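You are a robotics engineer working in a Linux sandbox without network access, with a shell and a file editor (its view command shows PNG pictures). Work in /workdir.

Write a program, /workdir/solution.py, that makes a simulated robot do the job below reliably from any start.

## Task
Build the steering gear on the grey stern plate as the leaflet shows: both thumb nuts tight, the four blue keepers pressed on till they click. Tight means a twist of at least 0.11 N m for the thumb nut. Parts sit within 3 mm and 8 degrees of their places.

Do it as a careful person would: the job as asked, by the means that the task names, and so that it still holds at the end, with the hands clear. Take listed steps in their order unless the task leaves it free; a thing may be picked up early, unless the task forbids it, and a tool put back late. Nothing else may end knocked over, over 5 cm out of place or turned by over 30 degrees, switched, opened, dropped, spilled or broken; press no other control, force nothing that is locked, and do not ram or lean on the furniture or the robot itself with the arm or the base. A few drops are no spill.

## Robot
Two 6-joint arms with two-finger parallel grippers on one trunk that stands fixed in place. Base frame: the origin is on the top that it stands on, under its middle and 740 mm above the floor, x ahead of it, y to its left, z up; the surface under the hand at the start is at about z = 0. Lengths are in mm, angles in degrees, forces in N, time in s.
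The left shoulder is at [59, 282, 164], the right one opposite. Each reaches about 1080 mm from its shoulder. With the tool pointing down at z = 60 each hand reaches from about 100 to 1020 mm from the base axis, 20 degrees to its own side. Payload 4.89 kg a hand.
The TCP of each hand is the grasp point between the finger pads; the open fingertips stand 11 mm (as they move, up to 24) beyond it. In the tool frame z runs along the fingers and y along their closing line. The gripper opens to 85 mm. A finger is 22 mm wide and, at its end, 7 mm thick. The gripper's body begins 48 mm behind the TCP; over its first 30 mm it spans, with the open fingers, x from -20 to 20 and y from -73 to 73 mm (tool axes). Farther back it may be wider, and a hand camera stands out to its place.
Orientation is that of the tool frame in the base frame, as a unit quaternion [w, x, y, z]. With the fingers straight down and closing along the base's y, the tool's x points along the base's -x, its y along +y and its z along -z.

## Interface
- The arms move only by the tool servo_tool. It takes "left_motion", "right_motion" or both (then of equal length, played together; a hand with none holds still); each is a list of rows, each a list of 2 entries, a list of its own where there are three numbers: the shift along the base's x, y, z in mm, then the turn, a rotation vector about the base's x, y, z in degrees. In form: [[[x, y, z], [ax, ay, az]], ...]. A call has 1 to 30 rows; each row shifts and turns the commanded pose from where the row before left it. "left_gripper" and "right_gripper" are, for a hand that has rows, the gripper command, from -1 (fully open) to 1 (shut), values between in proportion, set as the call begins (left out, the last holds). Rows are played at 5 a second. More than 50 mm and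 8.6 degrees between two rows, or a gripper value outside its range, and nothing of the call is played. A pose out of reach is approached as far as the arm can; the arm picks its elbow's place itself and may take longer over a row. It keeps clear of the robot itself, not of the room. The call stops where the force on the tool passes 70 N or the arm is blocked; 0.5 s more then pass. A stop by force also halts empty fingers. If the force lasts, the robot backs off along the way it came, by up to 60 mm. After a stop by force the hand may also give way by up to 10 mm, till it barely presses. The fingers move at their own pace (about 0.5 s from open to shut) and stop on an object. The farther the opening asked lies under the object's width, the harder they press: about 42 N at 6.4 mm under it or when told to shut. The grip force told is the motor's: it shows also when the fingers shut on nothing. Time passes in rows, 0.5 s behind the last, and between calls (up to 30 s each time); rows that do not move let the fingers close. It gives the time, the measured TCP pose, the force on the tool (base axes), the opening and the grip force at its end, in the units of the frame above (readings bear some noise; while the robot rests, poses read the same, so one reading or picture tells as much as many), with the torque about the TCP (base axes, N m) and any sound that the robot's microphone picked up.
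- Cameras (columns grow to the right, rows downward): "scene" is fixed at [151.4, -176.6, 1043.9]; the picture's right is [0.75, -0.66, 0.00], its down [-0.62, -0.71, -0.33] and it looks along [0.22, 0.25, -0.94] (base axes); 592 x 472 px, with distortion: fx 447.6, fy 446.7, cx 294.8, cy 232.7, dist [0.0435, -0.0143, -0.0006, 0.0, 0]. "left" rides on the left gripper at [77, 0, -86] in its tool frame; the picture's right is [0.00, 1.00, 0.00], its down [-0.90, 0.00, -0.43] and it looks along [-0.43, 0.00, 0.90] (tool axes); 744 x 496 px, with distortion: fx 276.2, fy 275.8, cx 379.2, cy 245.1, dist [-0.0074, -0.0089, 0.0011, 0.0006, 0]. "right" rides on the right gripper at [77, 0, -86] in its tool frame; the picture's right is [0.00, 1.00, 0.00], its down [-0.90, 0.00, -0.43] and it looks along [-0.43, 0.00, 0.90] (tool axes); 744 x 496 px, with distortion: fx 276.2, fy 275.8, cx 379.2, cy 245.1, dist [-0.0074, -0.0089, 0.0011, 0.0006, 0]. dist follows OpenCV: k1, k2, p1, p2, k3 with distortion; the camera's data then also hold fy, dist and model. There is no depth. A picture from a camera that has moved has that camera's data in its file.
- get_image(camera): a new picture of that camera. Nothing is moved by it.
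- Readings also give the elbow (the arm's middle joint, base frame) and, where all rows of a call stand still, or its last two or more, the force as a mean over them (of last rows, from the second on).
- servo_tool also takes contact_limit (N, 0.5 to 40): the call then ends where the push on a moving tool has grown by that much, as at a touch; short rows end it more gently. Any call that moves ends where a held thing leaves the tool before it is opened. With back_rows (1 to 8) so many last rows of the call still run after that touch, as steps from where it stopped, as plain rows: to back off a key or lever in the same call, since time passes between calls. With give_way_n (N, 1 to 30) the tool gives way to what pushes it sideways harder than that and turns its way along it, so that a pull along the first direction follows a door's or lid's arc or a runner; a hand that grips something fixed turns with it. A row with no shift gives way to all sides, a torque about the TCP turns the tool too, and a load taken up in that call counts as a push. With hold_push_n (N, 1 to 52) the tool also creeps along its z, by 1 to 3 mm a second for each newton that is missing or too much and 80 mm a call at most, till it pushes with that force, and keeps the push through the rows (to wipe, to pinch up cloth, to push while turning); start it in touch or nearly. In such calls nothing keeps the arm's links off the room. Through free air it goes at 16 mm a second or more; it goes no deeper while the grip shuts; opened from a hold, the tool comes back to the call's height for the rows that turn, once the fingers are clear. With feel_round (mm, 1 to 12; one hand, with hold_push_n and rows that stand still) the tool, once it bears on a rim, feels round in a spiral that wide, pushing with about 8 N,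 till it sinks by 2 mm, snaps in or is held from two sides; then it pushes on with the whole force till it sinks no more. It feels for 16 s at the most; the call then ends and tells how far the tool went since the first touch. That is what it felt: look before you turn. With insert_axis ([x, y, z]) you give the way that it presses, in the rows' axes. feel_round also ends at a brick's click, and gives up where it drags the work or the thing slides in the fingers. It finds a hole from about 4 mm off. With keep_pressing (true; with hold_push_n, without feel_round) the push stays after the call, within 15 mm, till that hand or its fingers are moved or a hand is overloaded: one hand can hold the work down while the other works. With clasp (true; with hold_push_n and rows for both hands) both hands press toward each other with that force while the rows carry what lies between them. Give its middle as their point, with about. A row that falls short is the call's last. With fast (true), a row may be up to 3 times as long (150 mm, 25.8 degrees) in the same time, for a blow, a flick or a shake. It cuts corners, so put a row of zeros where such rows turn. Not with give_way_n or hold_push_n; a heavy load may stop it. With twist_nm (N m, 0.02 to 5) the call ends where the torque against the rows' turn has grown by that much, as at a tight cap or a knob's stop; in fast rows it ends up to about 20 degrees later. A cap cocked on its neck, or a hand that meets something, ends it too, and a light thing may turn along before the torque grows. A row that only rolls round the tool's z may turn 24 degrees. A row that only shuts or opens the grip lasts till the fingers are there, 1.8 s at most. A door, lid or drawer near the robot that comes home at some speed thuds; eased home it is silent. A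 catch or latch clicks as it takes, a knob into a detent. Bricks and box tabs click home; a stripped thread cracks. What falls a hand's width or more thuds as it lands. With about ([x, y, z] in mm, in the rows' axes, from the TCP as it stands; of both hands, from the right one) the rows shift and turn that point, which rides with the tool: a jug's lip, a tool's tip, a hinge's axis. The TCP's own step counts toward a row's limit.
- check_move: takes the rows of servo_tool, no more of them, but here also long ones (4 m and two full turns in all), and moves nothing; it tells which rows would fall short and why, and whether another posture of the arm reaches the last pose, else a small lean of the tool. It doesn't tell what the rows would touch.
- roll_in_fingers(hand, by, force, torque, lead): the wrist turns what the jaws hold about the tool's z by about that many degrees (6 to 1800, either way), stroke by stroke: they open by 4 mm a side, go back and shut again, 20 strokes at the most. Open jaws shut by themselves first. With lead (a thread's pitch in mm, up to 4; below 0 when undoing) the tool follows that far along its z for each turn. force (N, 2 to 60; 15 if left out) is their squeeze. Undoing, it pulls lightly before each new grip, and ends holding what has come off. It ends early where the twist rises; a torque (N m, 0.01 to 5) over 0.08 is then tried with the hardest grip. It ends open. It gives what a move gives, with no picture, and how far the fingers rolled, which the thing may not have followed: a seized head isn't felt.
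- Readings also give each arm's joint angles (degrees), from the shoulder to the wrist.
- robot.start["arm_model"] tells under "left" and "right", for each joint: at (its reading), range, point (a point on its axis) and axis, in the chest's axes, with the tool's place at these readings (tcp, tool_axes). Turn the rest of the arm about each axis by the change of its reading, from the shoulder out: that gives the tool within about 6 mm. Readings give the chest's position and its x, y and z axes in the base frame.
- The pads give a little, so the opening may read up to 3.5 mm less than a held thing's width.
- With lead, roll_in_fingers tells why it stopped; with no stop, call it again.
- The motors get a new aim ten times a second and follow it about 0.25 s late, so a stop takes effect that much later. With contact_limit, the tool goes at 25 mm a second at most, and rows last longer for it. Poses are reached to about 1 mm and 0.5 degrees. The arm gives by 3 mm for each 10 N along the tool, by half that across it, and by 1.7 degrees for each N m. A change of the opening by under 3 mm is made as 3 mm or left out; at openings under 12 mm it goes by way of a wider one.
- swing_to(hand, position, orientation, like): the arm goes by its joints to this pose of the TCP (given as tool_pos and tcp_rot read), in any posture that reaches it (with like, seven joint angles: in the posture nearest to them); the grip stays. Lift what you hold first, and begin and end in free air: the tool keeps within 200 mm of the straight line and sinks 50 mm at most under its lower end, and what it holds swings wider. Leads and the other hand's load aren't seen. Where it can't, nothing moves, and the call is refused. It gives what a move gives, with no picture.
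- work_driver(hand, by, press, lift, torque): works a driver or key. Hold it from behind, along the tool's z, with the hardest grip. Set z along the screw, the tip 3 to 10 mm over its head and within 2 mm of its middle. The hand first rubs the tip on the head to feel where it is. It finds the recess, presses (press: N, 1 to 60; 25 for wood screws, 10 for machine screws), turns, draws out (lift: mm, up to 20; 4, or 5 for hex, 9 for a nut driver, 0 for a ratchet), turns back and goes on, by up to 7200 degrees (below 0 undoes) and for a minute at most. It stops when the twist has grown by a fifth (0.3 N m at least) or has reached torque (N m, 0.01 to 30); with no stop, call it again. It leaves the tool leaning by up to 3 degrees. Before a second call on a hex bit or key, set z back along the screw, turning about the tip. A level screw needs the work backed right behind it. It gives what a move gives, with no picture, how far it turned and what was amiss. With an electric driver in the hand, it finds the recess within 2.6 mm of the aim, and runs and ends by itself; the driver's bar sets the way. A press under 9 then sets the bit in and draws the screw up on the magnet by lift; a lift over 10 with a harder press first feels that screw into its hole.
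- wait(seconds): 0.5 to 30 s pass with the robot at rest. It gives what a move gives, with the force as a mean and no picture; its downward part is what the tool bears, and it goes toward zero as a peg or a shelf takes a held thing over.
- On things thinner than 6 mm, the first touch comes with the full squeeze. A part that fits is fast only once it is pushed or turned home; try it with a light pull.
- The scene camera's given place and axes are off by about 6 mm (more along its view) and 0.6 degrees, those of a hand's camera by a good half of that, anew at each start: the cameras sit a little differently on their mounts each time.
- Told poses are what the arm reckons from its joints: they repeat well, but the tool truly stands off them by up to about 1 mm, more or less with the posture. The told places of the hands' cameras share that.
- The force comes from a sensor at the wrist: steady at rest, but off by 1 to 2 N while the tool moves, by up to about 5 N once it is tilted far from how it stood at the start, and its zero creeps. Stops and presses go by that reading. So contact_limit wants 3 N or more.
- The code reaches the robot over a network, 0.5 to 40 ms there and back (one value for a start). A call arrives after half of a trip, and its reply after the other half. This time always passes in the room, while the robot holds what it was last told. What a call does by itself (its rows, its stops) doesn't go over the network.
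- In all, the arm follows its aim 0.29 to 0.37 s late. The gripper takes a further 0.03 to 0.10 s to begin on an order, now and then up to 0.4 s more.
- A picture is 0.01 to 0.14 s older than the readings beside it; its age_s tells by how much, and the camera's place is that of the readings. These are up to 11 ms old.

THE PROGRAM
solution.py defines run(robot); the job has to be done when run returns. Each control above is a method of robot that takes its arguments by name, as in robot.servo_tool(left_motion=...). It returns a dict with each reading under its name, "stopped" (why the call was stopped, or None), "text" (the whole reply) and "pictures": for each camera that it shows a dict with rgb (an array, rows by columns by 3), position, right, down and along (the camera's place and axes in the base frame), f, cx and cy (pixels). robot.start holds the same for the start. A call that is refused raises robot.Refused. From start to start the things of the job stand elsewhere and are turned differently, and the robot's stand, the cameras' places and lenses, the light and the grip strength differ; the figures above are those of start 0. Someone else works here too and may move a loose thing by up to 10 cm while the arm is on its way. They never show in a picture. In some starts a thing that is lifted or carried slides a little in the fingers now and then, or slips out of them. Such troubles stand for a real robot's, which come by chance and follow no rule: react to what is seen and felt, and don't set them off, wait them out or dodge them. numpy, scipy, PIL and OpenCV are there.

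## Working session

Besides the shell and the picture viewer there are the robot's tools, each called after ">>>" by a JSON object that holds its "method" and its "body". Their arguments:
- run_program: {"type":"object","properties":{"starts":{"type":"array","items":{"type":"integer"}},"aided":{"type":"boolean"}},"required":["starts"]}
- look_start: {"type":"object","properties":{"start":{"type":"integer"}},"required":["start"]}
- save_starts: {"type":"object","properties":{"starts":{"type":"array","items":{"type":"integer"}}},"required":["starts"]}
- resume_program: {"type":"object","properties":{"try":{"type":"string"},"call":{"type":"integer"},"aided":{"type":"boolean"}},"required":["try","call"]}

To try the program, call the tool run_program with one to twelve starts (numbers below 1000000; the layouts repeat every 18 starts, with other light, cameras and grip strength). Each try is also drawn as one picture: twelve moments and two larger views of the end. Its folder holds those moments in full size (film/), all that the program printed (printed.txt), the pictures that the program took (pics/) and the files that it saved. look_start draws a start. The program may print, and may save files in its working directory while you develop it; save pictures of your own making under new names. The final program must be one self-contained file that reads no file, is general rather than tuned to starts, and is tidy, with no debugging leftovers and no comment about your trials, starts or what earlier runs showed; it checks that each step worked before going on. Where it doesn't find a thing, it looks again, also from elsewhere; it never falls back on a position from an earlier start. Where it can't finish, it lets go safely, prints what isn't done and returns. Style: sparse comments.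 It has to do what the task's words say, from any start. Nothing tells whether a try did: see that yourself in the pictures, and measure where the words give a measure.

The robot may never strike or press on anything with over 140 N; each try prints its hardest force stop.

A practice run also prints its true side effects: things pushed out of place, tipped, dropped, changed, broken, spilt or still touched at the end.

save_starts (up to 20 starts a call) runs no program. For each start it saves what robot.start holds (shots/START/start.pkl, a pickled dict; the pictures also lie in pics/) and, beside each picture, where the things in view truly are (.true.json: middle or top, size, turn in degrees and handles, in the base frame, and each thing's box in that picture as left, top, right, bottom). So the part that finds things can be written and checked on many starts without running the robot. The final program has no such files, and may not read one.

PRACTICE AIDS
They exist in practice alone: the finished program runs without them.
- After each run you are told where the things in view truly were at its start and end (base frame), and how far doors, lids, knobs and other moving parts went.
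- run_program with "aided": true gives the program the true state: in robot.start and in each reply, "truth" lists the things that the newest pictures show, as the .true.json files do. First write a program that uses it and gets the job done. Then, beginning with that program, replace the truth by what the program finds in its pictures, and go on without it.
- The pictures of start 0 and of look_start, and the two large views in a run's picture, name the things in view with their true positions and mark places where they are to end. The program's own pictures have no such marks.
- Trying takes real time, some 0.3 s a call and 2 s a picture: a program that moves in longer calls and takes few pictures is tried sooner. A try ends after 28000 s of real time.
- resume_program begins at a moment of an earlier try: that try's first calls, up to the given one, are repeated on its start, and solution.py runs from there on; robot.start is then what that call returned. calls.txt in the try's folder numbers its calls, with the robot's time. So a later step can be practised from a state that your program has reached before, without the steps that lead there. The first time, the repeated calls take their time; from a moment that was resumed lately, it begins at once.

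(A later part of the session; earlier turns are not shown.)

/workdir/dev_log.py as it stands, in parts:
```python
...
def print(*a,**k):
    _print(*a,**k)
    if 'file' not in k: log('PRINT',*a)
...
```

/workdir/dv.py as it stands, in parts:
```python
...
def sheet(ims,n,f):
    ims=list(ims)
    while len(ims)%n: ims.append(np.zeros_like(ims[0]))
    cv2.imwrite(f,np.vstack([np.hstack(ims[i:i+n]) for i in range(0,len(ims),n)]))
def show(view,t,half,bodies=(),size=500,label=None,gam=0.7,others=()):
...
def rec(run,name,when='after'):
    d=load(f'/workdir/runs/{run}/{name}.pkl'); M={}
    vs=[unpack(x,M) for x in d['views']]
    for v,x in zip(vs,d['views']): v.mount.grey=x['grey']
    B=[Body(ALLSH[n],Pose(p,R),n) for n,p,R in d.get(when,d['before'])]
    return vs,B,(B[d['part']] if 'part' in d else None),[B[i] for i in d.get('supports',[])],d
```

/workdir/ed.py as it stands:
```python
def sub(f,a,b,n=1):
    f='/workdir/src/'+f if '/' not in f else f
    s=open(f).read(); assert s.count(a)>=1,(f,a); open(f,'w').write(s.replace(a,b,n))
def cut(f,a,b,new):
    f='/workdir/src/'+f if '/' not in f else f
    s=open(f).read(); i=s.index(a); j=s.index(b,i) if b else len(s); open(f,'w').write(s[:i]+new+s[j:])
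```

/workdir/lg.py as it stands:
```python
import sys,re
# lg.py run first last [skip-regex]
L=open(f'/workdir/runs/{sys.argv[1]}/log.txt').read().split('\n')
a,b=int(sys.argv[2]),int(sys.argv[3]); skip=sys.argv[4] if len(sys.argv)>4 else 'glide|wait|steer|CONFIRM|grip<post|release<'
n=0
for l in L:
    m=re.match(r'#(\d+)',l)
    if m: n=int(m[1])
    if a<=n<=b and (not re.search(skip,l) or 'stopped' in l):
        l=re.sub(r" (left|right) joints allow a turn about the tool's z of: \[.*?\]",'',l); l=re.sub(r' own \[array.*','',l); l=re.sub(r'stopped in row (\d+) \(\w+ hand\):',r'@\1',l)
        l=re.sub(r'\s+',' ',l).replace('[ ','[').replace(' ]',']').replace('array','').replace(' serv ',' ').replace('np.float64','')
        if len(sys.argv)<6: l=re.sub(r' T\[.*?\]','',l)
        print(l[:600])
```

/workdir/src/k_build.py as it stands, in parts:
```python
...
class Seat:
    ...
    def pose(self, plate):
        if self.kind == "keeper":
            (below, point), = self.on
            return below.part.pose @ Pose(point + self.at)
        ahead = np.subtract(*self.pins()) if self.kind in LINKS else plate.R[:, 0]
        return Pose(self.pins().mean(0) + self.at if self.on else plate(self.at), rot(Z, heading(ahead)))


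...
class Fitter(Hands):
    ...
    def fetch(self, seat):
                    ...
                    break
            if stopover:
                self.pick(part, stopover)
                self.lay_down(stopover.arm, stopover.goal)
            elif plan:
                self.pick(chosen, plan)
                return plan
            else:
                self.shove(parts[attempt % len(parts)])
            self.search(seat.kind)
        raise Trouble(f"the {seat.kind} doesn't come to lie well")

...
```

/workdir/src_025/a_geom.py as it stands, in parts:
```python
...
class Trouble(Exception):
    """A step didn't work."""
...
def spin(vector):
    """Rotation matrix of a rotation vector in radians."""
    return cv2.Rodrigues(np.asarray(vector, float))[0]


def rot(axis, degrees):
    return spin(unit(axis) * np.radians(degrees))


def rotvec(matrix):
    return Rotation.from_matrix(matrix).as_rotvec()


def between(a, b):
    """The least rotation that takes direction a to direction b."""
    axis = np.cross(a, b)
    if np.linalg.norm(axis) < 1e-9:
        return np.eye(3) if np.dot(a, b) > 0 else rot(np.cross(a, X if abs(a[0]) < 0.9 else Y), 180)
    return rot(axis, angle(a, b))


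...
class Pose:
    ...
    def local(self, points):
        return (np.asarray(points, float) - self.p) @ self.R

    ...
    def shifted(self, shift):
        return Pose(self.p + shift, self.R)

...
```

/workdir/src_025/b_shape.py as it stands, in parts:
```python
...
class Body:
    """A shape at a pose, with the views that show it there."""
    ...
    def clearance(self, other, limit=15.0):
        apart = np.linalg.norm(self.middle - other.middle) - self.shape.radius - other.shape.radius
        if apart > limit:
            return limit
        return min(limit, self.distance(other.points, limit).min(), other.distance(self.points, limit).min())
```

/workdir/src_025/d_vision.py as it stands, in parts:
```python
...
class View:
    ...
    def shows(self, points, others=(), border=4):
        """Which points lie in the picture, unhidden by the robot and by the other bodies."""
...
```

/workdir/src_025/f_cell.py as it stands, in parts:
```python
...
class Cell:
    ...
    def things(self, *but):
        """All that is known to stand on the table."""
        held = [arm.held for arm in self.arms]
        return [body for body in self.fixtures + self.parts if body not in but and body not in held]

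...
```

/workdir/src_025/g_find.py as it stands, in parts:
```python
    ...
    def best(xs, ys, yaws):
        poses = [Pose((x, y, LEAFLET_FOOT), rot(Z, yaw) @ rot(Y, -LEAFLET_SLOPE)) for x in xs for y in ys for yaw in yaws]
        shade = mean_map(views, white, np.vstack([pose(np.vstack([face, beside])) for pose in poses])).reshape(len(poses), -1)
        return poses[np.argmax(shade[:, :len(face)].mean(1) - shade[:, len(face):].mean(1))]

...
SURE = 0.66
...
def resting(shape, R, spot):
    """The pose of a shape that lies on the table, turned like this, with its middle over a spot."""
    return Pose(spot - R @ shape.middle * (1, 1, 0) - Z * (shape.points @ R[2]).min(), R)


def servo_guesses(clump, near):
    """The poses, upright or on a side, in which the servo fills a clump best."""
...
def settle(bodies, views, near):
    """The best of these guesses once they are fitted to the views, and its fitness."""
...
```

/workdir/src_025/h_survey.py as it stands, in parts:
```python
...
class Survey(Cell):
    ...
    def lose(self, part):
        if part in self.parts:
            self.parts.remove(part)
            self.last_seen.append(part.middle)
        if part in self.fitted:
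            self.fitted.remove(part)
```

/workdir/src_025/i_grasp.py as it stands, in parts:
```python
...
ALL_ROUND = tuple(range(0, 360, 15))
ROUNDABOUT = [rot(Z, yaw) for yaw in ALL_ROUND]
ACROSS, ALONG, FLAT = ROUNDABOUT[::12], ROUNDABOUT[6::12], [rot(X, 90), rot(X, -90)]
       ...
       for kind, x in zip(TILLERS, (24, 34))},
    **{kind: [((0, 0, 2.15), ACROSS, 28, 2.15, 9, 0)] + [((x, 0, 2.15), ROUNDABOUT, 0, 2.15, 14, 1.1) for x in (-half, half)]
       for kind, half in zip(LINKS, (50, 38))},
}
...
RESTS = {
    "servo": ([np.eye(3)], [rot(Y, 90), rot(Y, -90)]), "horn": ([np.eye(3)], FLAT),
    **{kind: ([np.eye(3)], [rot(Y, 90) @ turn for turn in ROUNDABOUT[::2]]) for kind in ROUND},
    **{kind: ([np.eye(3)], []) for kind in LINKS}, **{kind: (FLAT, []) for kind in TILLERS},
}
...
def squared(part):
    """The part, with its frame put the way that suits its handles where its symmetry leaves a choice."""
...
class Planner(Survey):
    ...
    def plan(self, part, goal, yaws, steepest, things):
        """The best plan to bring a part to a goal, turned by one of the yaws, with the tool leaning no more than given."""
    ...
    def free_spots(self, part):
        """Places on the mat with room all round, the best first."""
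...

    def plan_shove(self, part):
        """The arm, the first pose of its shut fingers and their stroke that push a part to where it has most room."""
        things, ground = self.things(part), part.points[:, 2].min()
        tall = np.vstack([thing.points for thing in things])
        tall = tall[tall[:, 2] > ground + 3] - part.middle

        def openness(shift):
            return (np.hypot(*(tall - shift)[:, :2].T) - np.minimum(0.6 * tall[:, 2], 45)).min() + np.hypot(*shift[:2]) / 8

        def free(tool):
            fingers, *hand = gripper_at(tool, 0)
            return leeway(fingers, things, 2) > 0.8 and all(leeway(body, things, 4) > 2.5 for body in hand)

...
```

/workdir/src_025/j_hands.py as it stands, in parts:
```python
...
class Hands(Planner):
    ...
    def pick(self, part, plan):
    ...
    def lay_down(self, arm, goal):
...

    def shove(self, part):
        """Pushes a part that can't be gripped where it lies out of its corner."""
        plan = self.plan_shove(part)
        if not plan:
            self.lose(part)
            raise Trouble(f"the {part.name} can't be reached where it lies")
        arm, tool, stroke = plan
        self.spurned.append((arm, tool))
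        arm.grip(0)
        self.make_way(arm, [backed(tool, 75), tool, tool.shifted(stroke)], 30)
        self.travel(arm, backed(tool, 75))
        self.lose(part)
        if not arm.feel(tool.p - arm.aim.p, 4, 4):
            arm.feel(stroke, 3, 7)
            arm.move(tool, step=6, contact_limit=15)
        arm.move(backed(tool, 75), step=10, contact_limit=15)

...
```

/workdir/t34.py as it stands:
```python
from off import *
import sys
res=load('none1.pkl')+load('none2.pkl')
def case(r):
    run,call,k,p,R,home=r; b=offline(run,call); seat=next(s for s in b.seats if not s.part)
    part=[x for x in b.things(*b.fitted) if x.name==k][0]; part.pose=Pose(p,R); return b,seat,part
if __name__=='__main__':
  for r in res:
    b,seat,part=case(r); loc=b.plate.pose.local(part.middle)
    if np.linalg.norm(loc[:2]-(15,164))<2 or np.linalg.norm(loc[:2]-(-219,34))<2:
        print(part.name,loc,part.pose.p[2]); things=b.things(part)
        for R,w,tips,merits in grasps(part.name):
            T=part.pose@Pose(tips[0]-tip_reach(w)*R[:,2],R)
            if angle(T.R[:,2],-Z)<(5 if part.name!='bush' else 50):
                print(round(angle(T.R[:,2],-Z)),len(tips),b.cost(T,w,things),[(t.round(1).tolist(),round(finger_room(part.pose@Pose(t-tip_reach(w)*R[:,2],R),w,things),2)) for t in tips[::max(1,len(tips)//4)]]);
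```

```bash
cd /workdir && cat src/g_find.py; cat t29.py t30.py off.py | head -120
```

```text
# ---------------------------------------------------------------- finding the fixtures

def greenness(rgb):
    rgb = np.asarray(rgb, np.float32)
    return (rgb[..., 1] - (rgb[..., 0] + rgb[..., 2]) / 2) / (rgb.sum(-1) + 30)


def sample(image, uv):
    uv = np.clip(np.round(uv).astype(int), 0, np.array(image.shape[1::-1]) - 1)
    return image[uv[..., 1], uv[..., 0]]


def mean_map(views, images, points):
    """The mean over the views of what their images hold at points; 0 where none shows them."""
    total, count = np.zeros(len(points)), np.zeros(len(points))
    for (view, image), i in itertools.product(zip(views, images), range(0, len(points), 10000)):
        some = slice(i, i + 10000)
        seen = view.shows(points[some])
        total[some] += seen * sample(image, view.project(points[some]))
        count[some] += seen
    return total / np.maximum(count, 1)


def guess_plate(views):
    """The plate's pose, from the grey patches that it and its stands make on the green mat."""
    cell, half = 4.0, 68
    grid = np.stack(np.meshgrid(np.arange(-150, 850, cell), np.arange(-650, 650, cell), [8.0], indexing="ij"), -1)[:, :, 0]
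    grey = [np.clip((0.08 - greenness(view.smooth())) * 25, -1, 1) for view in views]
    plan = mean_map(views, grey, grid.reshape(-1, 3)).reshape(grid.shape[:2]).astype(np.float32)
    patch = np.stack(np.meshgrid(*[np.arange(-half, half + 1) * cell] * 2, [2.0], indexing="ij"), -1).reshape(-1, 3)
    found = []
    for yaw in range(0, 360, 6):
        local = patch @ rot(Z, yaw)
        apart = np.minimum(*[Body(shape, Pose()).distance(local, 30) for shape in (PLATE, STANDS)])
        pattern = np.select([apart < 0, apart < 28], [1 / np.sum(apart < 0), -1 / np.sum((apart >= 0) & (apart < 28))])
        match = cv2.matchTemplate(plan, pattern.reshape(2 * half + 1, -1).astype(np.float32), cv2.TM_CCORR)
        i, j = np.unravel_index(match.argmax(), match.shape)
        found.append((match[i, j], Pose(grid[i + half, j + half] * (1, 1, 0), rot(Z, yaw))))
    return max(found, key=lambda pair: pair[0])[1]


def guess_leaflet(views, plate):
    """The leaflet's pose: the sloping white face beyond the plate."""
    face = np.array([(x, y, 0) for x in (6, 40, 100) for y in np.linspace(-203, 203, 15)])
    beside = np.array([(x, y, 0) for x in (6, 40, 100) for y in (-220, 220)] * 3
                      + [(-7, y, 9) for y in np.linspace(-203, 203, 15)])
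    white = []
    for view in views:
        level = np.median(sample(view.smooth(), view.project(plate([(-50, y, 12) for y in range(-80, 0, 4)]))))
        white.append(np.clip(2 * view.smooth().min(2) / max(level, 60) - 1, 0, 1))

    def best(xs, ys, yaws):
        poses = [Pose((x, y, LEAFLET_FOOT), rot(Z, yaw) @ rot(Y, -LEAFLET_SLOPE)) for x in xs for y in ys for yaw in yaws]
        shade = mean_map(views, white, np.vstack([pose(np.vstack([face, beside])) for pose in poses])).reshape(len(poses), -1)
        return poses[np.argmax(shade[:, :len(face)].mean(1) - shade[:, len(face):].mean(1))]

    ahead = heading(plate.R[:, 0])
    pose = best(plate.p[0] + np.arange(120, 400, 10), plate.p[1] + np.arange(-300, 300, 15), ahead + np.arange(-12, 13, 4))
    return best(pose.p[0] + np.arange(-12, 13, 3), pose.p[1] + np.arange(-16, 17, 4), heading(pose.R[:, 0]) + np.arange(-4, 5))


def plate_grey(views, plate):
    points = plate.pose([(x, y, 12.2) for x in range(-70, -15, 10) for y in range(-80, 81, 10)])
    return np.median(np.vstack([sample(view.smooth(), view.project(points))[view.shows(points, [plate])]
                                for view in views]), axis=0).astype(np.float32)


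# ---------------------------------------------------------------- finding the parts

VOXEL = 3.0
GREY_KINDS = ("servo", "horn", "nut")
SURE = 0.66
ANYHOW, SEATED = spreads(4, 4, 4, 10, 10, 10), spreads(0.2, 0.2, 1, 0.3, 0.3, 10)


def colour_masks(view, behind):
    """For each kind of part: the pixels that speak for it, and those that say nothing.

    behind names, for every third pixel, the known thing that would show there without the part.
    """
    def showing(*names):
        return np.kron(np.isin(behind, names), np.ones((3, 3), bool))[:view.size[1], :view.size[0]]

    def tint(low, high, least, darkest=0.12):
        return ((hue - low) % 360 < high - low) & (rich > least) & (light > darkest)

    hue, rich, light = cv2.split(cv2.cvtColor(view.smooth() / view.mount.grey, cv2.COLOR_RGB2HSV))
    masks = {"red tiller": tint(-15, 14, 0.45), "green tiller": tint(112, 143, 0.52, 0.08),
             "drag link": tint(16, 35, 0.45), "tie bar": tint(43, 64, 0.45, 0.6),
             "keeper": tint(208, 245, 0.3, 0.25), "bush": tint(33, 46, 0.45) | tint(33, 108, 0.5) & (light < 0.9)}
    masks = {kind: (mask, showing(kind)) for kind, mask in masks.items()}
    table, grey = showing("table"), rich < 0.23
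    paler, darker = np.zeros((2, *table.shape), bool)
    for name in ("plate", "stands"):
        flat = cv2.erode(showing(name).astype(np.float32), np.ones((5, 5)))
        usual = cv2.blur(light * flat, (61, 61)) / (cv2.blur(flat, (61, 61)) + 1e-6)
        paler |= (flat > 0) & (light > 1.2 * usual)
        darker |= (flat > 0) & (light < 0.7 * usual)
    warm = tint(10, 60, 0.045, 0.3) & showing("plate", "stands")
    dark = (light < 0.75) & (grey | tint(190, 260, 0, 0)) | (light < 0.1)
    masks["servo"] = dark & (table | darker), dark
    masks["horn"] = grey & (light > 0.6) & (table | paler | warm), grey & ~table
    masks["nut"] = grey & (table | paler | warm), ~table
    return masks


def ballot(view, known, kinds):
    """How far off the known things are in a view, and for each kind its pixels' votes: 0 for, 1 unsure, 2 against."""
    depth, height, which = view.depths(known)
    behind = np.array([body.name for body in known] + ["robot", "table"])[which]
    for name, level in (("plate", 13.5), ("stands", 5.3)):
        behind[(behind == name) & (np.abs(height - level) > 1)] = "post"
    masks, votes = colour_masks(view, behind), []
    for kind in kinds:
        mask, mute = masks[kind]
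        mask = mask & ~mute if kind not in GREY_KINDS else cv2.erode(mask.astype(np.uint8), np.ones((3, 3)))
        hit = cv2.dilate(mask.astype(np.uint8), np.ones((5, 5) if kind in GREY_KINDS else (3, 3))) > 0
        votes.append(np.select([hit, mute], [0, 1], 2).astype(np.uint8))
    return depth, np.array(votes)


def clouds(views, known, kinds, low, high):
    """For each kind, the points between two corners that most views show in its colour."""
    xs, ys, zs = [np.arange(a, b, VOXEL) for a, b in zip(low, high)]
    ballots = [ballot(view, known, kinds) for view in views]
    found = {kind: [] for kind in kinds}
    for slab in np.array_split(xs, 1 + len(xs) // 12):
        points = np.stack(np.meshgrid(slab, ys, zs, indexing="ij"), -1).reshape(-1, 3)
        alive = np.arange(len(points))
        yes, no = np.zeros((2, len(kinds), len(points)), np.float32)
        for view, (depth, votes) in zip(views, ballots):
            local = view.pose.local(points[alive]).astype(np.float32)
            uv = np.round(view.pixels(local)).astype(int)
            inside = np.flatnonzero((local[:, 2] > 40) & (uv >= 0).all(1) & (uv < view.size).all(1))
            distance = np.linalg.norm(local[inside], axis=1)
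            visible = distance < depth[uv[inside, 1] // 3, uv[inside, 0] // 3] + 1
            at, (u, v) = alive[inside[visible]], uv[inside[visible]].T
            weight, vote = np.minimum(1.0, 330 / distance[visible]) ** 2, votes[:, v, u]
            yes[:, at] += weight * (vote == 0)
            no[:, at] += weight * np.float32([0, 0.3, 1])[vote]
            alive = alive[(no[:, alive] < 2.5 + yes[:, alive]).any(0)]
        for kind, solid in zip(kinds, (yes > min(1.6, 0.45 * len(views))) & (no < 0.4 * yes)):
            found[kind].append(points[solid])
    return {kind: np.vstack(points) for kind, points in found.items()}


def clumps(cloud, known, margin):
    """The cloud's separate clumps outside the known things."""
    for body in known:
        cloud = cloud[body.distance(cloud, 6) > max(margin, 3 * (body.name == "leaflet"))]
    if len(cloud) < 8:
        return []
    cells = tuple(np.round((cloud - cloud.min(0)) / VOXEL).astype(int).T)
    solid = np.zeros(np.max(cells, axis=1) + 1, bool)
    solid[cells] = True
    labels = ndimage.label(solid, np.ones((3, 3, 3)))[0][cells]
    return [cloud[labels == label] for label in np.unique(labels) if np.sum(labels == label) >= 8]


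@functools.lru_cache(maxsize=None)
def coloured_core(kind):
    """Points that fill the part, without its pins and stock."""
    shape = SHAPES[kind]
    points = np.stack(np.meshgrid(*[np.arange(a + 0.7, b, 1.5) for a, b in zip(shape.low, shape.high)]), -1).reshape(-1, 3)
    thick = Shape(shape.boxes, shape.cylinders[shape.cylinders[:, 2] > 4], step=10)
    return points[thick.distance(points) < 0.8]


def long_axis(points):
    return np.linalg.eigh(np.cov(points.T))[1][:, -1]


def resting(shape, R, spot):
    """The pose of a shape that lies on the table, turned like this, with its middle over a spot."""
    return Pose(spot - R @ shape.middle * (1, 1, 0) - Z * (shape.points @ R[2]).min(), R)


def servo_guesses(clump, near):
    """The poses, upright or on a side, in which the servo fills a clump best."""
    shape, core, tree = SHAPES["servo"], coloured_core("servo")[::131], cKDTree(clump)
    shifts = np.array(list(itertools.product(range(-24, 25, 4), range(-24, 25, 4), (0,))))
    middle, poses = clump.mean(0) * (1, 1, 0), []
    levels = (0, 12) if any(body.name in ("plate", "rack") and body.distance(clump).min() < 8 for body in near) else (0,)
    for level, roll in itertools.product(levels, (0, 90, -90)):
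        found = []
        for yaw in range(0, 180, 10):
            pose = resting(shape, rot(Z, yaw) @ rot(Y, roll), middle + Z * level)
            gaps = np.minimum(tree.query(pose(core) + shifts[:, None], distance_upper_bound=9)[0], 9).mean(1)
            found.append((gaps.min(), pose.shifted(shifts[gaps.argmin()])))
        for _, pose in sorted(found, key=lambda pair: pair[0])[:2]:
            poses += [pose, pose.turned(rot(Z, 180), pose(Z * 23))]
    return poses


def guesses(kind, clump, near):
    """The poses that a part may have in a clump of its colour."""
    core = coloured_core(kind)
    if kind == "servo":
        return servo_guesses(clump, near)
    if kind in ROUND:
        turns = [between(Z, axis) for axis in [Z, -Z] + [rot(Z, yaw) @ (1, 0, 0.1) for yaw in range(0, 360, 30)]]
    else:
        boxy = kind == "horn"
        axis = long_axis(clump * (1, 1, not boxy))
        own = X if boxy else long_axis(core)
        rolls = range(0, 360, 90) if boxy else (0, 45, 90, 135) if kind in LINKS else range(0, 360, 30)
        level = [rot(Z, heading(sign * axis)) @ between(own, (1, 0, sign * axis[2] / np.hypot(*axis[:2]))) for sign in (1, -1)]
        turns = [rot(axis, roll) @ R for roll in rolls for R in level[:1 if kind in LINKS else 2]]
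    poses = []
    frame = rot(Z, heading(long_axis(clump)))
    for R in turns:
        turned = core @ R.T
        spans = [np.percentile(points @ frame, (2, 98), axis=0).mean(0) for points in (clump, turned)]
        body = Body(SHAPES[kind], Pose(frame @ (spans[0] - spans[1]), R))
        drop = headroom(body, near)
        poses.append(body.pose.shifted(-Z * (drop if abs(drop) < 14 else 0)))
    return poses


def headroom(body, near):
    """How far a body would fall; below zero where it is sunk in."""
    points = body.points
    drops = [points[:, 2].min()]
    for thing in near:
        lifts = np.arange(-15, 6.0)
        free = [thing.distance(points[::3] + Z * lift, 1).min() > -1.5 for lift in lifts]
        if free[-1] and not all(free):
            drops.append(-lifts[np.flatnonzero(np.logical_not(free))[-1]] - 2)
    return min(drops)


def fitness(body, views, near):
    """How well a body shows in the views where it is, and rests on something there (0 to 1)."""
    score, count = agreement(views, body, near, slack=1.0)
    gaps = [max(body.clearance(thing), 0 if thing.name in ("trunk", "leaflet") else -15) for thing in near]
    gap = min([body.points[:, 2].min(), *gaps])
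    return score * min(1, count / 60) / (1 + 0.12 * max(0, abs(gap) - 2))


def best_views(views, body, others, count):
    """The views that show a body best, from directions that differ."""
    marks = body.points[::max(1, len(body.points) // 25)]
    merit = np.array([view.shows(marks, others).mean() * min(view.scale(body.middle), 2.0) for view in views])
    sights = unit([view.pose.p - body.middle for view in views])
    chosen = []
    while len(chosen) < count and merit.max(initial=0) > 0.1:
        chosen.append(views[merit.argmax()])
        merit *= np.clip(np.linalg.norm(sights - sights[merit.argmax()], axis=1) / 0.6, 0, 1)
    return chosen


def refit(body, views, near, reach, spread=ANYHOW):
    fit(views, [(body, spread)], others=near, reach=reach, cameras=False)
    return body


def settle(bodies, views, near):
    """The best of these guesses once they are fitted to the views, and its fitness."""
    def ranked(bodies):
        return sorted(((body, fitness(body, views, near)) for body in bodies), key=lambda pair: -pair[1])

    leaders = [body for body, _ in ranked(refit(body, views, near, 14 if body.name == "servo" else 6) for body in bodies)[:3]]
    best, score = leaders[0], 0.0
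    for _ in range(3):
        ways = np.vstack([best.pose.R.T, -best.pose.R.T])
        leaders += [Body(best.shape, best.pose.shifted(4 * way), best.name) for way in ways]
        before, (best, score) = score, ranked(refit(body, views, near, 4) for body in leaders)[0]
        if score > SURE or score < max(0.35, before + 0.02):
            break
        leaders = [best]
    return best, score


def identify(kind, clump, views, known):
    """The part that fits a clump best, and how surely it is one (0 to 1)."""
    near = [body for body in known if body.distance(clump.mean(0)[None])[0] < 110]
    bodies = [Body(SHAPES[kind], pose, kind) for pose in guesses(kind, clump, near)]
    views = best_views(views, bodies[0], near, 4)
    if len(views) < 2:
        return bodies[0], 0.0
    body, score = settle(bodies, views, near)
    if kind == "servo" and score > 0.45:
        body, score = settle([body, Body(body.shape, body.pose @ Pose(R=rot(Z, 180)), kind)], views, near)
    return body, score * min(1.0, 1.6 * np.mean(body.distance(clump) < 6))


def find_parts(views, known, wanted, low, high):
    """The wanted parts (kind: how many) that show between two corners, each with its sureness."""
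    found = []
    cloud = clouds(views, known, list(wanted), low, high)
    for kind in sorted(wanted, key=list(KIT).index):
        size = len(coloured_core(kind)) / 8 * 1.5 + 60
        for _ in range(wanted[kind]):
            things = known + [body for body, _ in found]
            best = None, 0.45
            candidates = clumps(cloud[kind], things, 3.5 if kind in GREY_KINDS else 0)
            for clump in sorted(candidates, key=lambda clump: abs(np.log(len(clump) / size)))[:6]:
                if best[1] < SURE and 0.08 < len(clump) / size < 6:
                    best = max(best, identify(kind, clump, views, things), key=lambda pair: pair[1])
            if best[0]:
                found.append(best)
                cloud[kind] = cloud[kind][best[0].distance(cloud[kind], 8) > 5]
    return found
from dv import *
import sys
run,n=sys.argv[1:3]; t=np.array(eval(sys.argv[3]),float); kind=sys.argv[4]
vs,B,_,_,d=rec(run,n,'before')
cl=clouds(vs,B,[kind],d['low'],d['high'])[kind]
print(len(cl),[(len(c),c.mean(0).round(),np.ptp(c,axis=0)) for c in clumps(cl,B,3.5)], len(coloured_core(kind))/8*1.5+60)
ims=[]
for v in vs:
    if v.shows(t)[0]:
        im=show(v,t,90,size=400); u=v.project(t); s=400/(180*v.scale(t))
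        for q in (v.project(cl)-u)*s+200: cv2.circle(im,tuple(int(x) for x in q),1,(255,0,255),-1)
        ims+=[show(v,t,90,size=400),im]
sheet(ims[:8],4,'v/a.png')
from dv import *
import sys
run,n=sys.argv[1:3]; kind=sys.argv[3]
vs,B,_,_,d=rec(run,n,'before')
cl=clouds(vs,B,[kind],d['low'],d['high'])[kind]
ims=[]
for c in clumps(cl,B,3.5 if kind in GREY_KINDS else 0):
    if len(c)<int(sys.argv[4]): continue
    b,s=identify(kind,c,vs,B); bv=best_views(vs,b,B,4)
    near=[x for x in B if x.distance(c.mean(0)[None])[0]<110]
    print(len(c),c.mean(0).round(),round(s,2),b.middle.round(),round(angle(b.pose.R[:,2],Z)),agreement(bv,b,near,1.0),round(fitness(b,bv,near),2),np.mean(b.distance(c)<6).round(2),[(x.name,round(b.clearance(x),1)) for x in near])
    ims+=[show(v,b.middle,70,[b],size=400,others=near) for v in bv]
if ims: sheet(ims[:8],4,'v/b.png')
# offline Builder from a recorded state
from dv import *
def offline(run,call,start=None):
    S=load(f'/workdir/runs/{run}/s{call:04d}.pkl')
    st=load(f'/workdir/shots/{int(run.split("start")[1])%18}/start.pkl')
    class R:
        start=st; Refused=KeyError
        def check_move(**k): return dict(text='')
    b=Builder(R); bodies=[Body(ALLSH[n],Pose(p,Rm),n) for n,p,Rm in S['scene']]
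    b.fixtures=[x for x in bodies if x.name not in SHAPES]; b.parts=[x for x in bodies if x.name in SHAPES]
    b.plate=[x for x in bodies if x.name=='plate'][0]; frame=b.plate.pose
    b.zones+=[block(*box,frame) for box in SURROUNDS]; b.floor=ABOVE_ALL
    for seat,(i,fast) in zip(b.seats,S['seats']):
        if i is not None: seat.part,seat.fast=bodies[i],fast; b.fitted.append(seat.part)
    return b
```

```bash
cd /workdir && python3 lg.py 025_start13 113 215 'wait|steer|CONFIRM|release<' x | cut -c1-260 | head -60; cat src/c_parts.py
```

```text
#114 108s r glide<follow p[146.97 -344.77 195.68] F[0.2 -0.2 0.3] T[0.01 0.03 0.] g85.1/0.1 
#118 111s r glide<follow p[-28.63 -343.4 195.03] F[0.2 -0.2 0.6] T[0.02 0.03 0.01] g85.1/0.0 
#146 116s r glide<follow p[-203.63 -347.85 195.48] F[-0.4 -0.3 0.7] T[0.04 -0.06 0.] g85.1/0.1 
FIND 22 {'drag link': 1, 'tie bar': 1, 'red tiller': 1, 'green tiller': 1, 'servo': 1, 'bush': 2, 'keeper': 4, 'horn': 1, 'nut': 2} [('drag', 0.86, ([85., 0., 15.]), 3), ('tie ', 0.91, ([125., 2., 14.]), 0), ('red ', 0.84, ([-59., 145., 11.]), 90), ('gree', 0.
STEP fit the servo call 148 t 117.0 cpu 50
PICK servo at [-159.73 -385.67 -0.86] left lean 0/0 score 1.04 tip [0. 0. 23.] to [-100. 40. 12.] cpu 50
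#149 148s l grip<take p[-205.26 194.36 195.19] F[0.2 0.4 -0.3] T[-0.07 0.04 0.02] g39.3/0.2 
#151 151s r glide<follow p[40.54 -359.21 419.45] F[-0.5 -0.3 1.] T[0.04 0.01 0.01] g85.1/0.0 
#153 156s l glide<follow p[-159.39 -386.22 135.44] F[0. 0.3 0.] T[-0.05 0.01 0.02] g39.3/0.0 
#154 157s l glide<take p[-159.29 -385.82 135.44] F[-0.2 0.5 0.2] T[-0.08 -0.01 0.02] g39.3/0.0 
#157 159s l glide<take p[-159.25 -385.54 107.34] F[0.3 -0.1 0.5] T[0. 0.06 0.02] g39.3/0.0 left hand out of reach, approached as far as the arm can: row 2 (row 2: the arm would meet the other arm; short by 11.0 mm and 0.0 degrees)
PRINT Trouble while trying to fit the servo: the left arm didn't arrive: None
#160 163s l withdraw<recover p[-159.08 -386.42 137.84] F[-0.2 0.5 -1.2] T[-0.08 -0.02 -0.01] g39.3/0.2 
#161 164s l withdraw<recover p[-159.74 -386.48 158.84] F[-0.2 0.6 -1.2] T[-0.1 -0.03 -0.02] g39.3/0.0 
#163 166s r withdraw<recover p[40.14 -359.01 419.15] F[-0.3 -0.2 1.1] T[0.02 0.03 0.] g85.1/0.0 
STEP fit the servo call 163 t 166.1 cpu 51
PICK servo at [-159.67 -385.74 -1.15] left lean 0/0 score 1.04 tip [0. 0. 23.] to [-100. 40. 12.] cpu 51
#164 167s l grip<take p[-159.74 -386.48 158.74] F[0.1 -0.2 -0.9] T[0. 0.03 -0.02] g39.3/0.1 
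#166 173s r glide<follow p[-502.52 -170.86 420.56] F[0.3 0.3 0.6] T[-0.1 -0.01 0.06] g85.1/0.0 
#168 174s l glide<follow p[-159.99 -386.02 135.54] F[0.5 -0.1 0.5] T[0. 0.09 0.02] g39.3/0.1 
#169 174s l glide<take p[-159.89 -386.12 135.54] F[0.3 -0.1 0.2] T[0.01 0.06 0.02] g39.3/0.1 
#172 177s l glide<take p[-160.21 -386.06 77.14] F[0.2 0. 0.1] T[-0.01 0.04 0.02] g39.3/0.0 
#175 179s l glide<take p[-159.92 -386.04 71.64] F[0.2 0.5 0.3] T[-0.08 0.03 0.03] g39.3/0.2 
#176 181s l feel<take p[-160.06 -385.88 49.14] F[0.1 0.3 0.1] T[-0.08 0. 0.02] g39.3/0.0 
#177 182s l feel<take p[-160.07 -386.17 45.04] F[0.4 0.1 0.] T[-0.02 0.07 0.02] g39.3/0.1 
#178 183s l grip<take p[-160.07 -386.17 45.14] F[0.2 -0.1 0.7] T[-0.03 0. 0.02] g30.0/34.6 
#179 184s l glide<pick p[-160.16 -385.69 51.04] F[0.2 0.6 -1.9] T[-0.09 0.04 -0.01] g30.0/34.6 
#180 185s l glide<pick p[-160. -385.77 81.04] F[0.3 0.6 -2.4] T[-0.1 0.05 -0.01] g30.0/35.0 
#182 188s l follow<travel p[-87.79 -251.13 177.46] F[0. 0.1 -1.4] T[0. 0. 0.03] g30.0/34.5 
DROP servo 10 26 [-87.8 -250.6 163.02]
#183 190s l follow<travel p[-72.46 -190.12 183.19] F[-0.2 -0.3 -0.4] T[0.03 -0.03 0.02] g38.3/0.1 heard: thud
#184 190s l grip<follow p[-72.26 -189.82 182.99] F[0.3 -0.3 0.] T[0.04 0.03 0.01] g0.0/24.9 
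PRINT Trouble while trying to fit the servo: practice drop: the held thing left the tool
#186 192s l grip<release p[-72.26 -189.92 183.09] F[-0.1 -0.4 -0.2] T[0.05 -0.02 0.01] g38.9/0.2 
#189 196s l withdraw<recover p[-72.39 -189.82 217.79] F[-0.1 0.4 -0.5] T[-0.08 0.01 -0.02] g38.9/0.0 
#191 197s r withdraw<recover p[-502.12 -170.76 420.96] F[-0.2 -0.3 0.7] T[-0.03 -0.06 0.01] g85.1/0.0 
STEP fit the servo call 191 t 197.3 cpu 51
#193 200s l glide<follow p[-48.46 0.85 166.36] F[0.2 -0.4 0.7] T[0.07 0.01 -0.01] g38.9/0.1 
#197 204s l glide<follow p[-50.76 0.85 166.76] F[0.4 1. -0.5] T[-0.14 0.06 -0.04] g38.9/0.2 
#201 208s l glide<follow p[-50.95 -2.25 166.15] F[1.3 0.2 -1.3] T[-0.01 0.17 0.05] g38.9/0.0 
#205 216s l glide<follow p[-47.96 -0.54 164.65] F[-0.2 -0.4 -0.6] T[0.06 0.01 -0.02] g38.9/0.0 
#206 217s l glide<follow p[-47.65 -1.14 166.55] F[0.1 -0.5 -0.3] T[0.07 0.03 -0.02] g38.9/0.1 
REVIEW r04 4
STEP fit the servo call 208 t 218.4 cpu 52
#210 223s r glide<follow p[-49.46 -212.07 173.23] F[0.1 -0.5 0.2] T[0.06 0. 0.01] g85.1/0.0 
#214 227s r glide<follow p[-94.96 -212.54 173.92] F[0. -0.4 0.5] T[0.05 0.01 0.01] g85.1/0.1 

# ---------------------------------------------------------------- the kit
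# The plate's frame lies on the mat between the rudder tubes, with x towards the rounded end.

TUBES = ((0, 50), (0, -50))
STUDS = ((-100, -1), (-100, 81))
ARM_THICK, PIN_TOP = 4.5, 19.0


def square(half, z, side):
    corners = [(-half, -half, z), (half, -half, z), (half, half, z), (-half, half, z)]
    return [(corners[i - 1], corners[i], side) for i in range(4)]


def tiller_shape(length, pins):
    return Shape([(-length, 0, -5.8, 5.8, 0, ARM_THICK)],
                 [(0, 0, 8, 0, 17.8), (0, 0, 2.9, -32.7, 0)]
                 + [(-x, 0, 2.2, ARM_THICK, 18.6) for x in pins], step=1.2)


def link_shape(half):
    return Shape([(-half, half, -4.5, 4.5, 0, 4.3)], [(x, 0, 7, 0, 4.3) for x in (-half, half)],
                 [(x, 0, 2.8, z, side) for x in (-half, half) for z, side in ((4.3, 1), (0, -1))], step=1.2)


PLATE = Shape(
    [(-129.8, -20, -99.7, 99.7, 0, 12), (-20, 34.6, -45, 59.7, 0, 12), (-20, -5.4, 59.7, 99.7, 0, 12),
     (-118.5, -115.4, 6.5, 73.5, 12, 27.2), (-84.6, -81.5, 6.5, 73.5, 12, 27.2),
     (-118.5, -81.5, 6.5, 9.6, 12, 27.2), (-118.5, -81.5, 70.4, 73.5, 12, 27.2)],
    [(-20, -45, 54.6, 0, 12), (-5.4, 59.7, 40, 0, 12)] + [(*at, 10.85, 12, 53.7) for at in TUBES]
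    + [(*at, 5.95, 12, 48) for at in STUDS] + [(*at, 2, 48, 63.5) for at in STUDS],
    [(*at, 6.15, 53, 1) for at in TUBES]
    + [(*at, 2.9, 12.8, 1) for at in ((25, 0), (-45, 90), (-45, -90), (-120, -90))], step=2.5)

STANDS = Shape(
    [(-125, 55, 135, 225, 0, 3.8), (-125, 55, -235, -138, 0, 3.8)],
    [(35, 180, 7, 3.8, 37.7), (35, -165, 7, 3.8, 37.7), (-105, 155, 2.4, 3.8, 12.5), (-105, 205, 1.7, 3.8, 9.5),
     (-105, -160, 1.7, 3.8, 9.5), (-105, -215, 2.4, 3.8, 12.5)], step=3)
RACK = Shape([(66, 150, 26, 34, 0, 11.9), (66, 150, -34, -26, 0, 11.9), (103, 113, -26, 26, 0, 3.8)], step=2)

# The leaflet's frame lies on the middle of its foot edge, with x up its face and z out of it.
LEAFLET_SLOPE, LEAFLET_FOOT = 60.2, 5.0
LEAFLET_FACE = Shape([(0, 298, -210, 210, -2, 0)],
                     lines=[((7, -202, 0), (7, 202, 0), 1)] + [((7, y, 0), (260, y, 0), 1) for y in (-202, 202)], step=8)
LEAFLET = Shape([(-2, 300, -212, 212, -180, 1.5)], step=8)

# Round the work place, in the plate's frame: the wall with its sill, and the neighbouring kits with their leaflets.
SURROUNDS = [(400, 600, -1300, 1300, 1500), (-400, 400, 345, 1100, 45), (100, 400, 430, 1100, 290),
             (-400, 400, -1300, -670, 70), (160, 400, -1300, -740, 290)]

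TRUNK = Shape([(-115, 74, -40, 40, 75, 135)], [(0, 0, 53, 0, 75), (60, 420, 92, 0, 60), (60, -420, 92, 0, 60)], step=6)

SHAPES = {
    "servo": Shape([(-14.6, 14.6, -29.9, 29.9, 0, 46.3), (-11, 11, -48, 48, 36, 39.1),
                    (-3, 3, -17, -11, 52, 63.5)], [(0, -14, 10, 46.3, 51.7)],
                   [(0, y, 3, z, side) for y in (-41, 41) for z, side in ((39.1, 1), (36, -1))]),
    "nut": Shape([], [(0, 0, 5.8, 0, 9.5), (0, 0, 11, 9.5, 22)],
                 [(0, 0, 2.2, 22, 1), (0, 0, 2.2, 0, -1)], step=1),
    "bush": Shape([], [(0, 0, 5.9, 0.3, 18.4), (0, 0, 9.5, 18.4, 27.7)],
                  [(0, 0, 3.2, 27.2, 1), (0, 0, 3.2, 0.3, -1)], step=1),
    "red tiller": tiller_shape(47, (40,)),
    "green tiller": tiller_shape(77, (40, 70)),
    "horn": Shape([(-8.05, 8.05, -8.05, 8.05, 0, 14), (8, 37, -6, 6, 0, ARM_THICK)],
                  [(30, 0, 2.35, ARM_THICK, 19)], lines=square(3.15, 14, 1) + square(3.15, 0, -1), step=1),
    "tie bar": link_shape(50),
    "drag link": link_shape(38),
    "keeper": Shape([], [(0, 0, 6.85, 0.2, 12.7)], [(0, 0, 2.8, 0.2, -1)], step=1),
}
KIT = {"drag link": 1, "tie bar": 1, "red tiller": 1, "green tiller": 1, "servo": 1, "bush": 2, "keeper": 4, "horn": 1, "nut": 2}
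ROUND, LINKS, TILLERS = ("nut", "bush", "keeper"), ("tie bar", "drag link"), ("red tiller", "green tiller")
SWINGING = (*TILLERS, "horn")


# ---------------------------------------------------------------- the gripper

CAMERA_CASE = Shape([(38, 100, -14, 14, -126, -100), (66, 96, -14, 14, -100, -84)], step=7)


def tip_reach(gap):
    """How far the fingertips stand beyond the TCP at an opening."""
    return np.sqrt(57.15 ** 2 - (gap / 2 - 5) ** 2) - 32.9


@functools.lru_cache(maxsize=None)
def gripper_shapes(gap):
    """The fingers, the rest of the hand, and its camera."""
    def both(half_width, inner, outer, z0, z1):
        return [(-half_width, half_width, inner, outer, z0, z1), (-half_width, half_width, -outer, -inner, z0, z1)]

    h, tip = gap / 2, tip_reach(gap)
    fingers = Shape(both(11, h, h + 7.5, tip - 38, tip) + both(8, h + 7.5, h + 13.5, tip - 38, tip - 6), step=2)
    links = both(12, h, h + 25, tip - 44, tip - 37)
    for back in (56, 68, 80, 92, 104):
        outer = np.interp(back, (54, 90), (h + 32, max(68, h + 31)))
        links += both(20, max(0.0, h * (110 - back) / 70 - 8), outer, tip - back, tip - back + 12)
    hand = Shape(links + [(-20, 20, -40, 40, -104, -48), (-55, -34, -19, 19, -121, -82)], [(0, 0, 38, -200, -103)],
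                 step=7)
    return fingers, hand, CAMERA_CASE


def gripper_at(pose, gap):
    return [Body(shape, pose, "gripper") for shape in gripper_shapes(round(gap * 2) / 2)]
```

```bash
cd /workdir && ls runs/025_start16/*.pkl | tail -12 | tr '\n' ' '; ls runs/025_start15/*.pkl | tail -4 | tr '\n' ' '; ls runs/025_start15/f1*.pkl runs/025_start13/f*.pkl | tr '\n' ' '; cat t38.py; cat > t40.py <<'E'
from off import *
import sys
run,n=sys.argv[1:3]; t=np.array(eval(sys.argv[3]),float)
vs,B,_,_,d=rec(run,n,'before')
P=[b for b in B if b.name=='plate'][0].pose; t=P(t)
print([(b.name,P.local(b.pose.p).round()) for b in B if b.name in('leaflet',)])
sheet([show(v,t,90,size=400) for v in vs if v.shows(t)[0]][:4],4,'v/a.png')
E
export OMP_NUM_THREADS=1; f=$(ls -t runs/025_start16/f*.pkl | head -1); python3 t40.py 025_start16 $(basename $f .pkl) "(165,47,8)"
```

```text
runs/025_start16/s0544.pkl runs/025_start16/s0562.pkl runs/025_start16/s0623.pkl runs/025_start16/s0649.pkl runs/025_start16/s0666.pkl runs/025_start16/s0707.pkl runs/025_start16/s0723.pkl runs/025_start16/s0806.pkl runs/025_start16/s0825.pkl runs/025_start16/s0898.pkl runs/025_start16/s0918.pkl runs/025_start16/s0939.pkl runs/025_start15/s2167.pkl runs/025_start15/s2186.pkl runs/025_start15/s2190.pkl runs/025_start15/s2207.pkl runs/025_start13/f05.pkl runs/025_start13/f06.pkl runs/025_start13/f07.pkl runs/025_start13/f08.pkl runs/025_start13/f09.pkl runs/025_start13/f10.pkl runs/025_start13/f11.pkl runs/025_start13/f12.pkl runs/025_start13/f13.pkl runs/025_start13/f14.pkl runs/025_start13/f15.pkl runs/025_start13/f16.pkl runs/025_start13/f17.pkl runs/025_start13/f19.pkl runs/025_start13/f20.pkl runs/025_start13/f21.pkl runs/025_start15/f100.pkl runs/025_start15/f101.pkl runs/025_start15/f102.pkl runs/025_start15/f103.pkl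 runs/025_start15/f104.pkl runs/025_start15/f106.pkl runs/025_start15/f107.pkl runs/025_start15/f108.pkl runs/025_start15/f109.pkl runs/025_start15/f110.pkl runs/025_start15/f111.pkl runs/025_start15/f112.pkl runs/025_start15/f114.pkl runs/025_start15/f115.pkl runs/025_start15/f116.pkl runs/025_start15/f117.pkl runs/025_start15/f118.pkl runs/025_start15/f119.pkl runs/025_start15/f120.pkl runs/025_start15/f122.pkl runs/025_start15/f123.pkl runs/025_start15/f124.pkl runs/025_start15/f125.pkl runs/025_start15/f126.pkl runs/025_start15/f127.pkl runs/025_start15/f128.pkl runs/025_start15/f131.pkl runs/025_start15/f132.pkl from t34 import *
k0=int(sys.argv[1]); t0=time.time()
NONE=[l for f in ('o3_none.txt',) for l in open(f)]
for r in res[k0::2]:
    if time.time()-t0>float(sys.argv[2]): break
    if r[2] not in ('keeper','drag link','tie bar','horn'): continue
    b,seat,part=case(r)
    key=f"NONE {part.name} {b.plate.pose.local(part.middle).round()}"
    if not any(l.startswith(key) for l in NONE): continue
    goal=seat.pose(b.plate.pose); goal=Pose(goal.p,rot(Z,heading(goal.R[:,0]))); t=time.time(); out=[]
    def onward(body): return b.plan(body,goal,seat.yaws,seat.steepest,b.things(part))
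    for i in range(3):
        b.costs={}; s=b.plan_shove(part)
        if not s: out.append('no shove'); break
        arm,tool,stroke=s; part.pose=part.pose.shifted(stroke-3*unit(stroke))
        if b.plate.distance(part.middle[None]*(1,1,0)+5*Z)[0]>0: 
            part.pose=part.pose.shifted(-Z*part.points[:,2].min())
            for _ in range(20):
                if part.clearance(b.plate)<0.5 and part.name=='keeper': part.pose=part.pose.shifted(unit(stroke))
        out.append(f"{angle(tool.R[:,2],-Z):.0f}deg {stroke[:2].round()}"); b.costs={}
        if onward(part) or b.plan_stopover(part,onward): out.append('OK'); break
    print(key[5:],out,round(time.time()-t),flush=True)
[('leaflet', array([173.,  28.,   4.]))]
```

View /workdir/v/a.png

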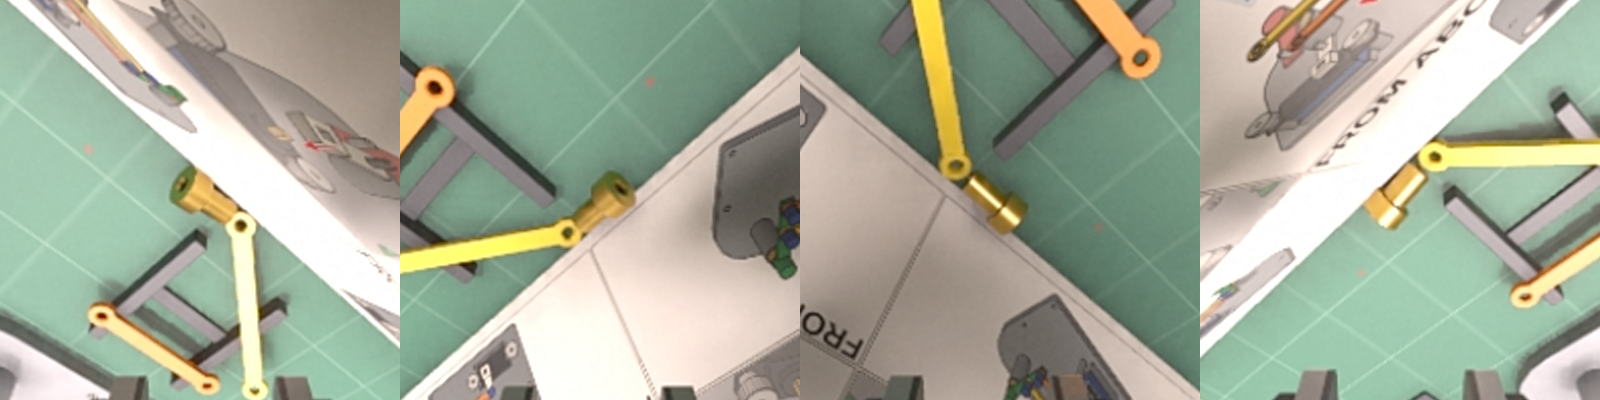

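```bash
cd /workdir && python3 - <<'E'
from ed import *
f='src/g_find.py'
sub(f,'''def servo_guesses(clump, near):
    """The poses, upright or on a side, in which the servo fills a clump best."""''','''def servo_guesses(clump, near, rests):
    """The poses, resting in one of these ways, in which the servo fills a clump best."""''')
sub(f,'for level, roll in itertools.product(levels, (0, 90, -90)):','for level, rest in itertools.product(levels, rests):')
sub(f,'rot(Z, yaw) @ rot(Y, roll), middle','rot(Z, yaw) @ rest, middle')
sub(f,'return servo_guesses(clump, near)','return servo_guesses(clump, near, [rot(Y, roll) for roll in (0, 90, -90)])')
sub(f,'''    if kind == "servo" and score > 0.45:
''','''    if kind == "servo" and 0.25 < score < SURE:
        tipped = [Body(body.shape, pose, kind) for pose in servo_guesses(clump, near, SERVO_TIPPED)[::2]]
        body, score = settle([body] + tipped, views, near)
    if kind == "servo" and score > 0.45:
''')
sub(f,'''ANYHOW, SEATED =''','''SERVO_TIPPED = [rot(Z, yaw) @ rot(X, tip) for tip in (63, -63, 142, -157) for yaw in (0, 180)]
ANYHOW, SEATED =''')
f='src/i_grasp.py'
sub(f,'''    **{kind: [((0, 0, 2.15), ACROSS, 28, 2.15, 9, 0)] + [((x, 0, 2.15), ROUNDABOUT, 0, 2.15, 14, 1.1) for x in (-half, half)]
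       for kind''','''    **{kind: [((0, 0, 2.15), ACROSS, 28, 2.15, 9, 0), ((0, 0, 2.15), FLAT, 28, 4.5, 4.3, 0.3)]
       + [((x, 0, 2.15), ROUNDABOUT, 0, 2.15, 14, 1.1) for x in (-half, half)] for kind''')
sub(f,'''    def plan_shove(self, part):''','''    def plan_aside(self, part):
        """A plan to lay a part on a free spot, turned as far towards its best rest as a grasp allows."""
        turn = rotvec(between(part.pose.R @ RESTS[part.name][0][0][2], Z))
        for share, rise, spot in itertools.product((1, 0.6, 0), (3, 9), self.free_spots(part)):
            goal = resting(part.shape, spin(share * turn) @ part.pose.R, spot).shifted(Z * rise)
            if plan := self.plan(part, goal, ALL_ROUND[::2], 58, self.things(part)):
                return plan
        return None

    def plan_shove(self, part):''')
f='src/j_hands.py'
cut(f,'''    def shove(self, part):''','''        arm, tool, stroke = plan''','''    def free(self, part):
        """Changes how a part lies that no plan suits: tips it over, shoves it, or takes a loose neighbour away."""
        neighbours = [body for body in self.things(part, *self.fixtures, *self.fitted) if part.clearance(body, 20) < 15]
        for body in (part, *neighbours):
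            self.costs = {}
            if plan := self.plan_aside(squared(body)):
                self.pick(body, plan)
                return self.lay_down(plan.arm, plan.goal)
            if plan := self.plan_shove(body):
                return self.shove(body, *plan)
        self.lose(part)
        raise Trouble(f"the {part.name} can't be reached where it lies")

    def shove(self, part, arm, tool, stroke):
        """Pushes a part out of its corner with the shut fingers."""
''')
sub('src/k_build.py','self.shove(parts[attempt % len(parts)])','self.free(parts[attempt % len(parts)])')
E
cat ed.py; grep -n "def shove" -A8 src/j_hands.py; grep -n "def between" -A12 src/a_geom.py
```

```text
def sub(f,a,b,n=1):
    f='/workdir/src/'+f if '/' not in f else f
    s=open(f).read(); assert s.count(a)>=1,(f,a); open(f,'w').write(s.replace(a,b,n))
def cut(f,a,b,new):
    f='/workdir/src/'+f if '/' not in f else f
    s=open(f).read(); i=s.index(a); j=s.index(b,i) if b else len(s); open(f,'w').write(s[:i]+new+s[j:])
98:    def shove(self, part, arm, tool, stroke):
99-        """Pushes a part out of its corner with the shut fingers."""
100-        arm, tool, stroke = plan
101-        self.spurned.append((arm, tool))
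102-        arm.grip(0)
103-        self.make_way(arm, [backed(tool, 75), tool, tool.shifted(stroke)], 30)
104-        self.travel(arm, backed(tool, 75))
105-        self.lose(part)
106-        if not arm.feel(tool.p - arm.aim.p, 4, 4):
43:def between(a, b):
44-    """The least rotation that takes direction a to direction b."""
45-    axis = np.cross(a, b)
46-    if np.linalg.norm(axis) < 1e-9:
47-        return np.eye(3) if np.dot(a, b) > 0 else rot(np.cross(a, X if abs(a[0]) < 0.9 else Y), 180)
48-    return rot(axis, angle(a, b))
49-
50-
51-def angle(a, b):
52-    return np.degrees(np.arccos(np.clip(unit(a) @ unit(b), -1, 1)))
53-
54-
55-def heading(v):
```

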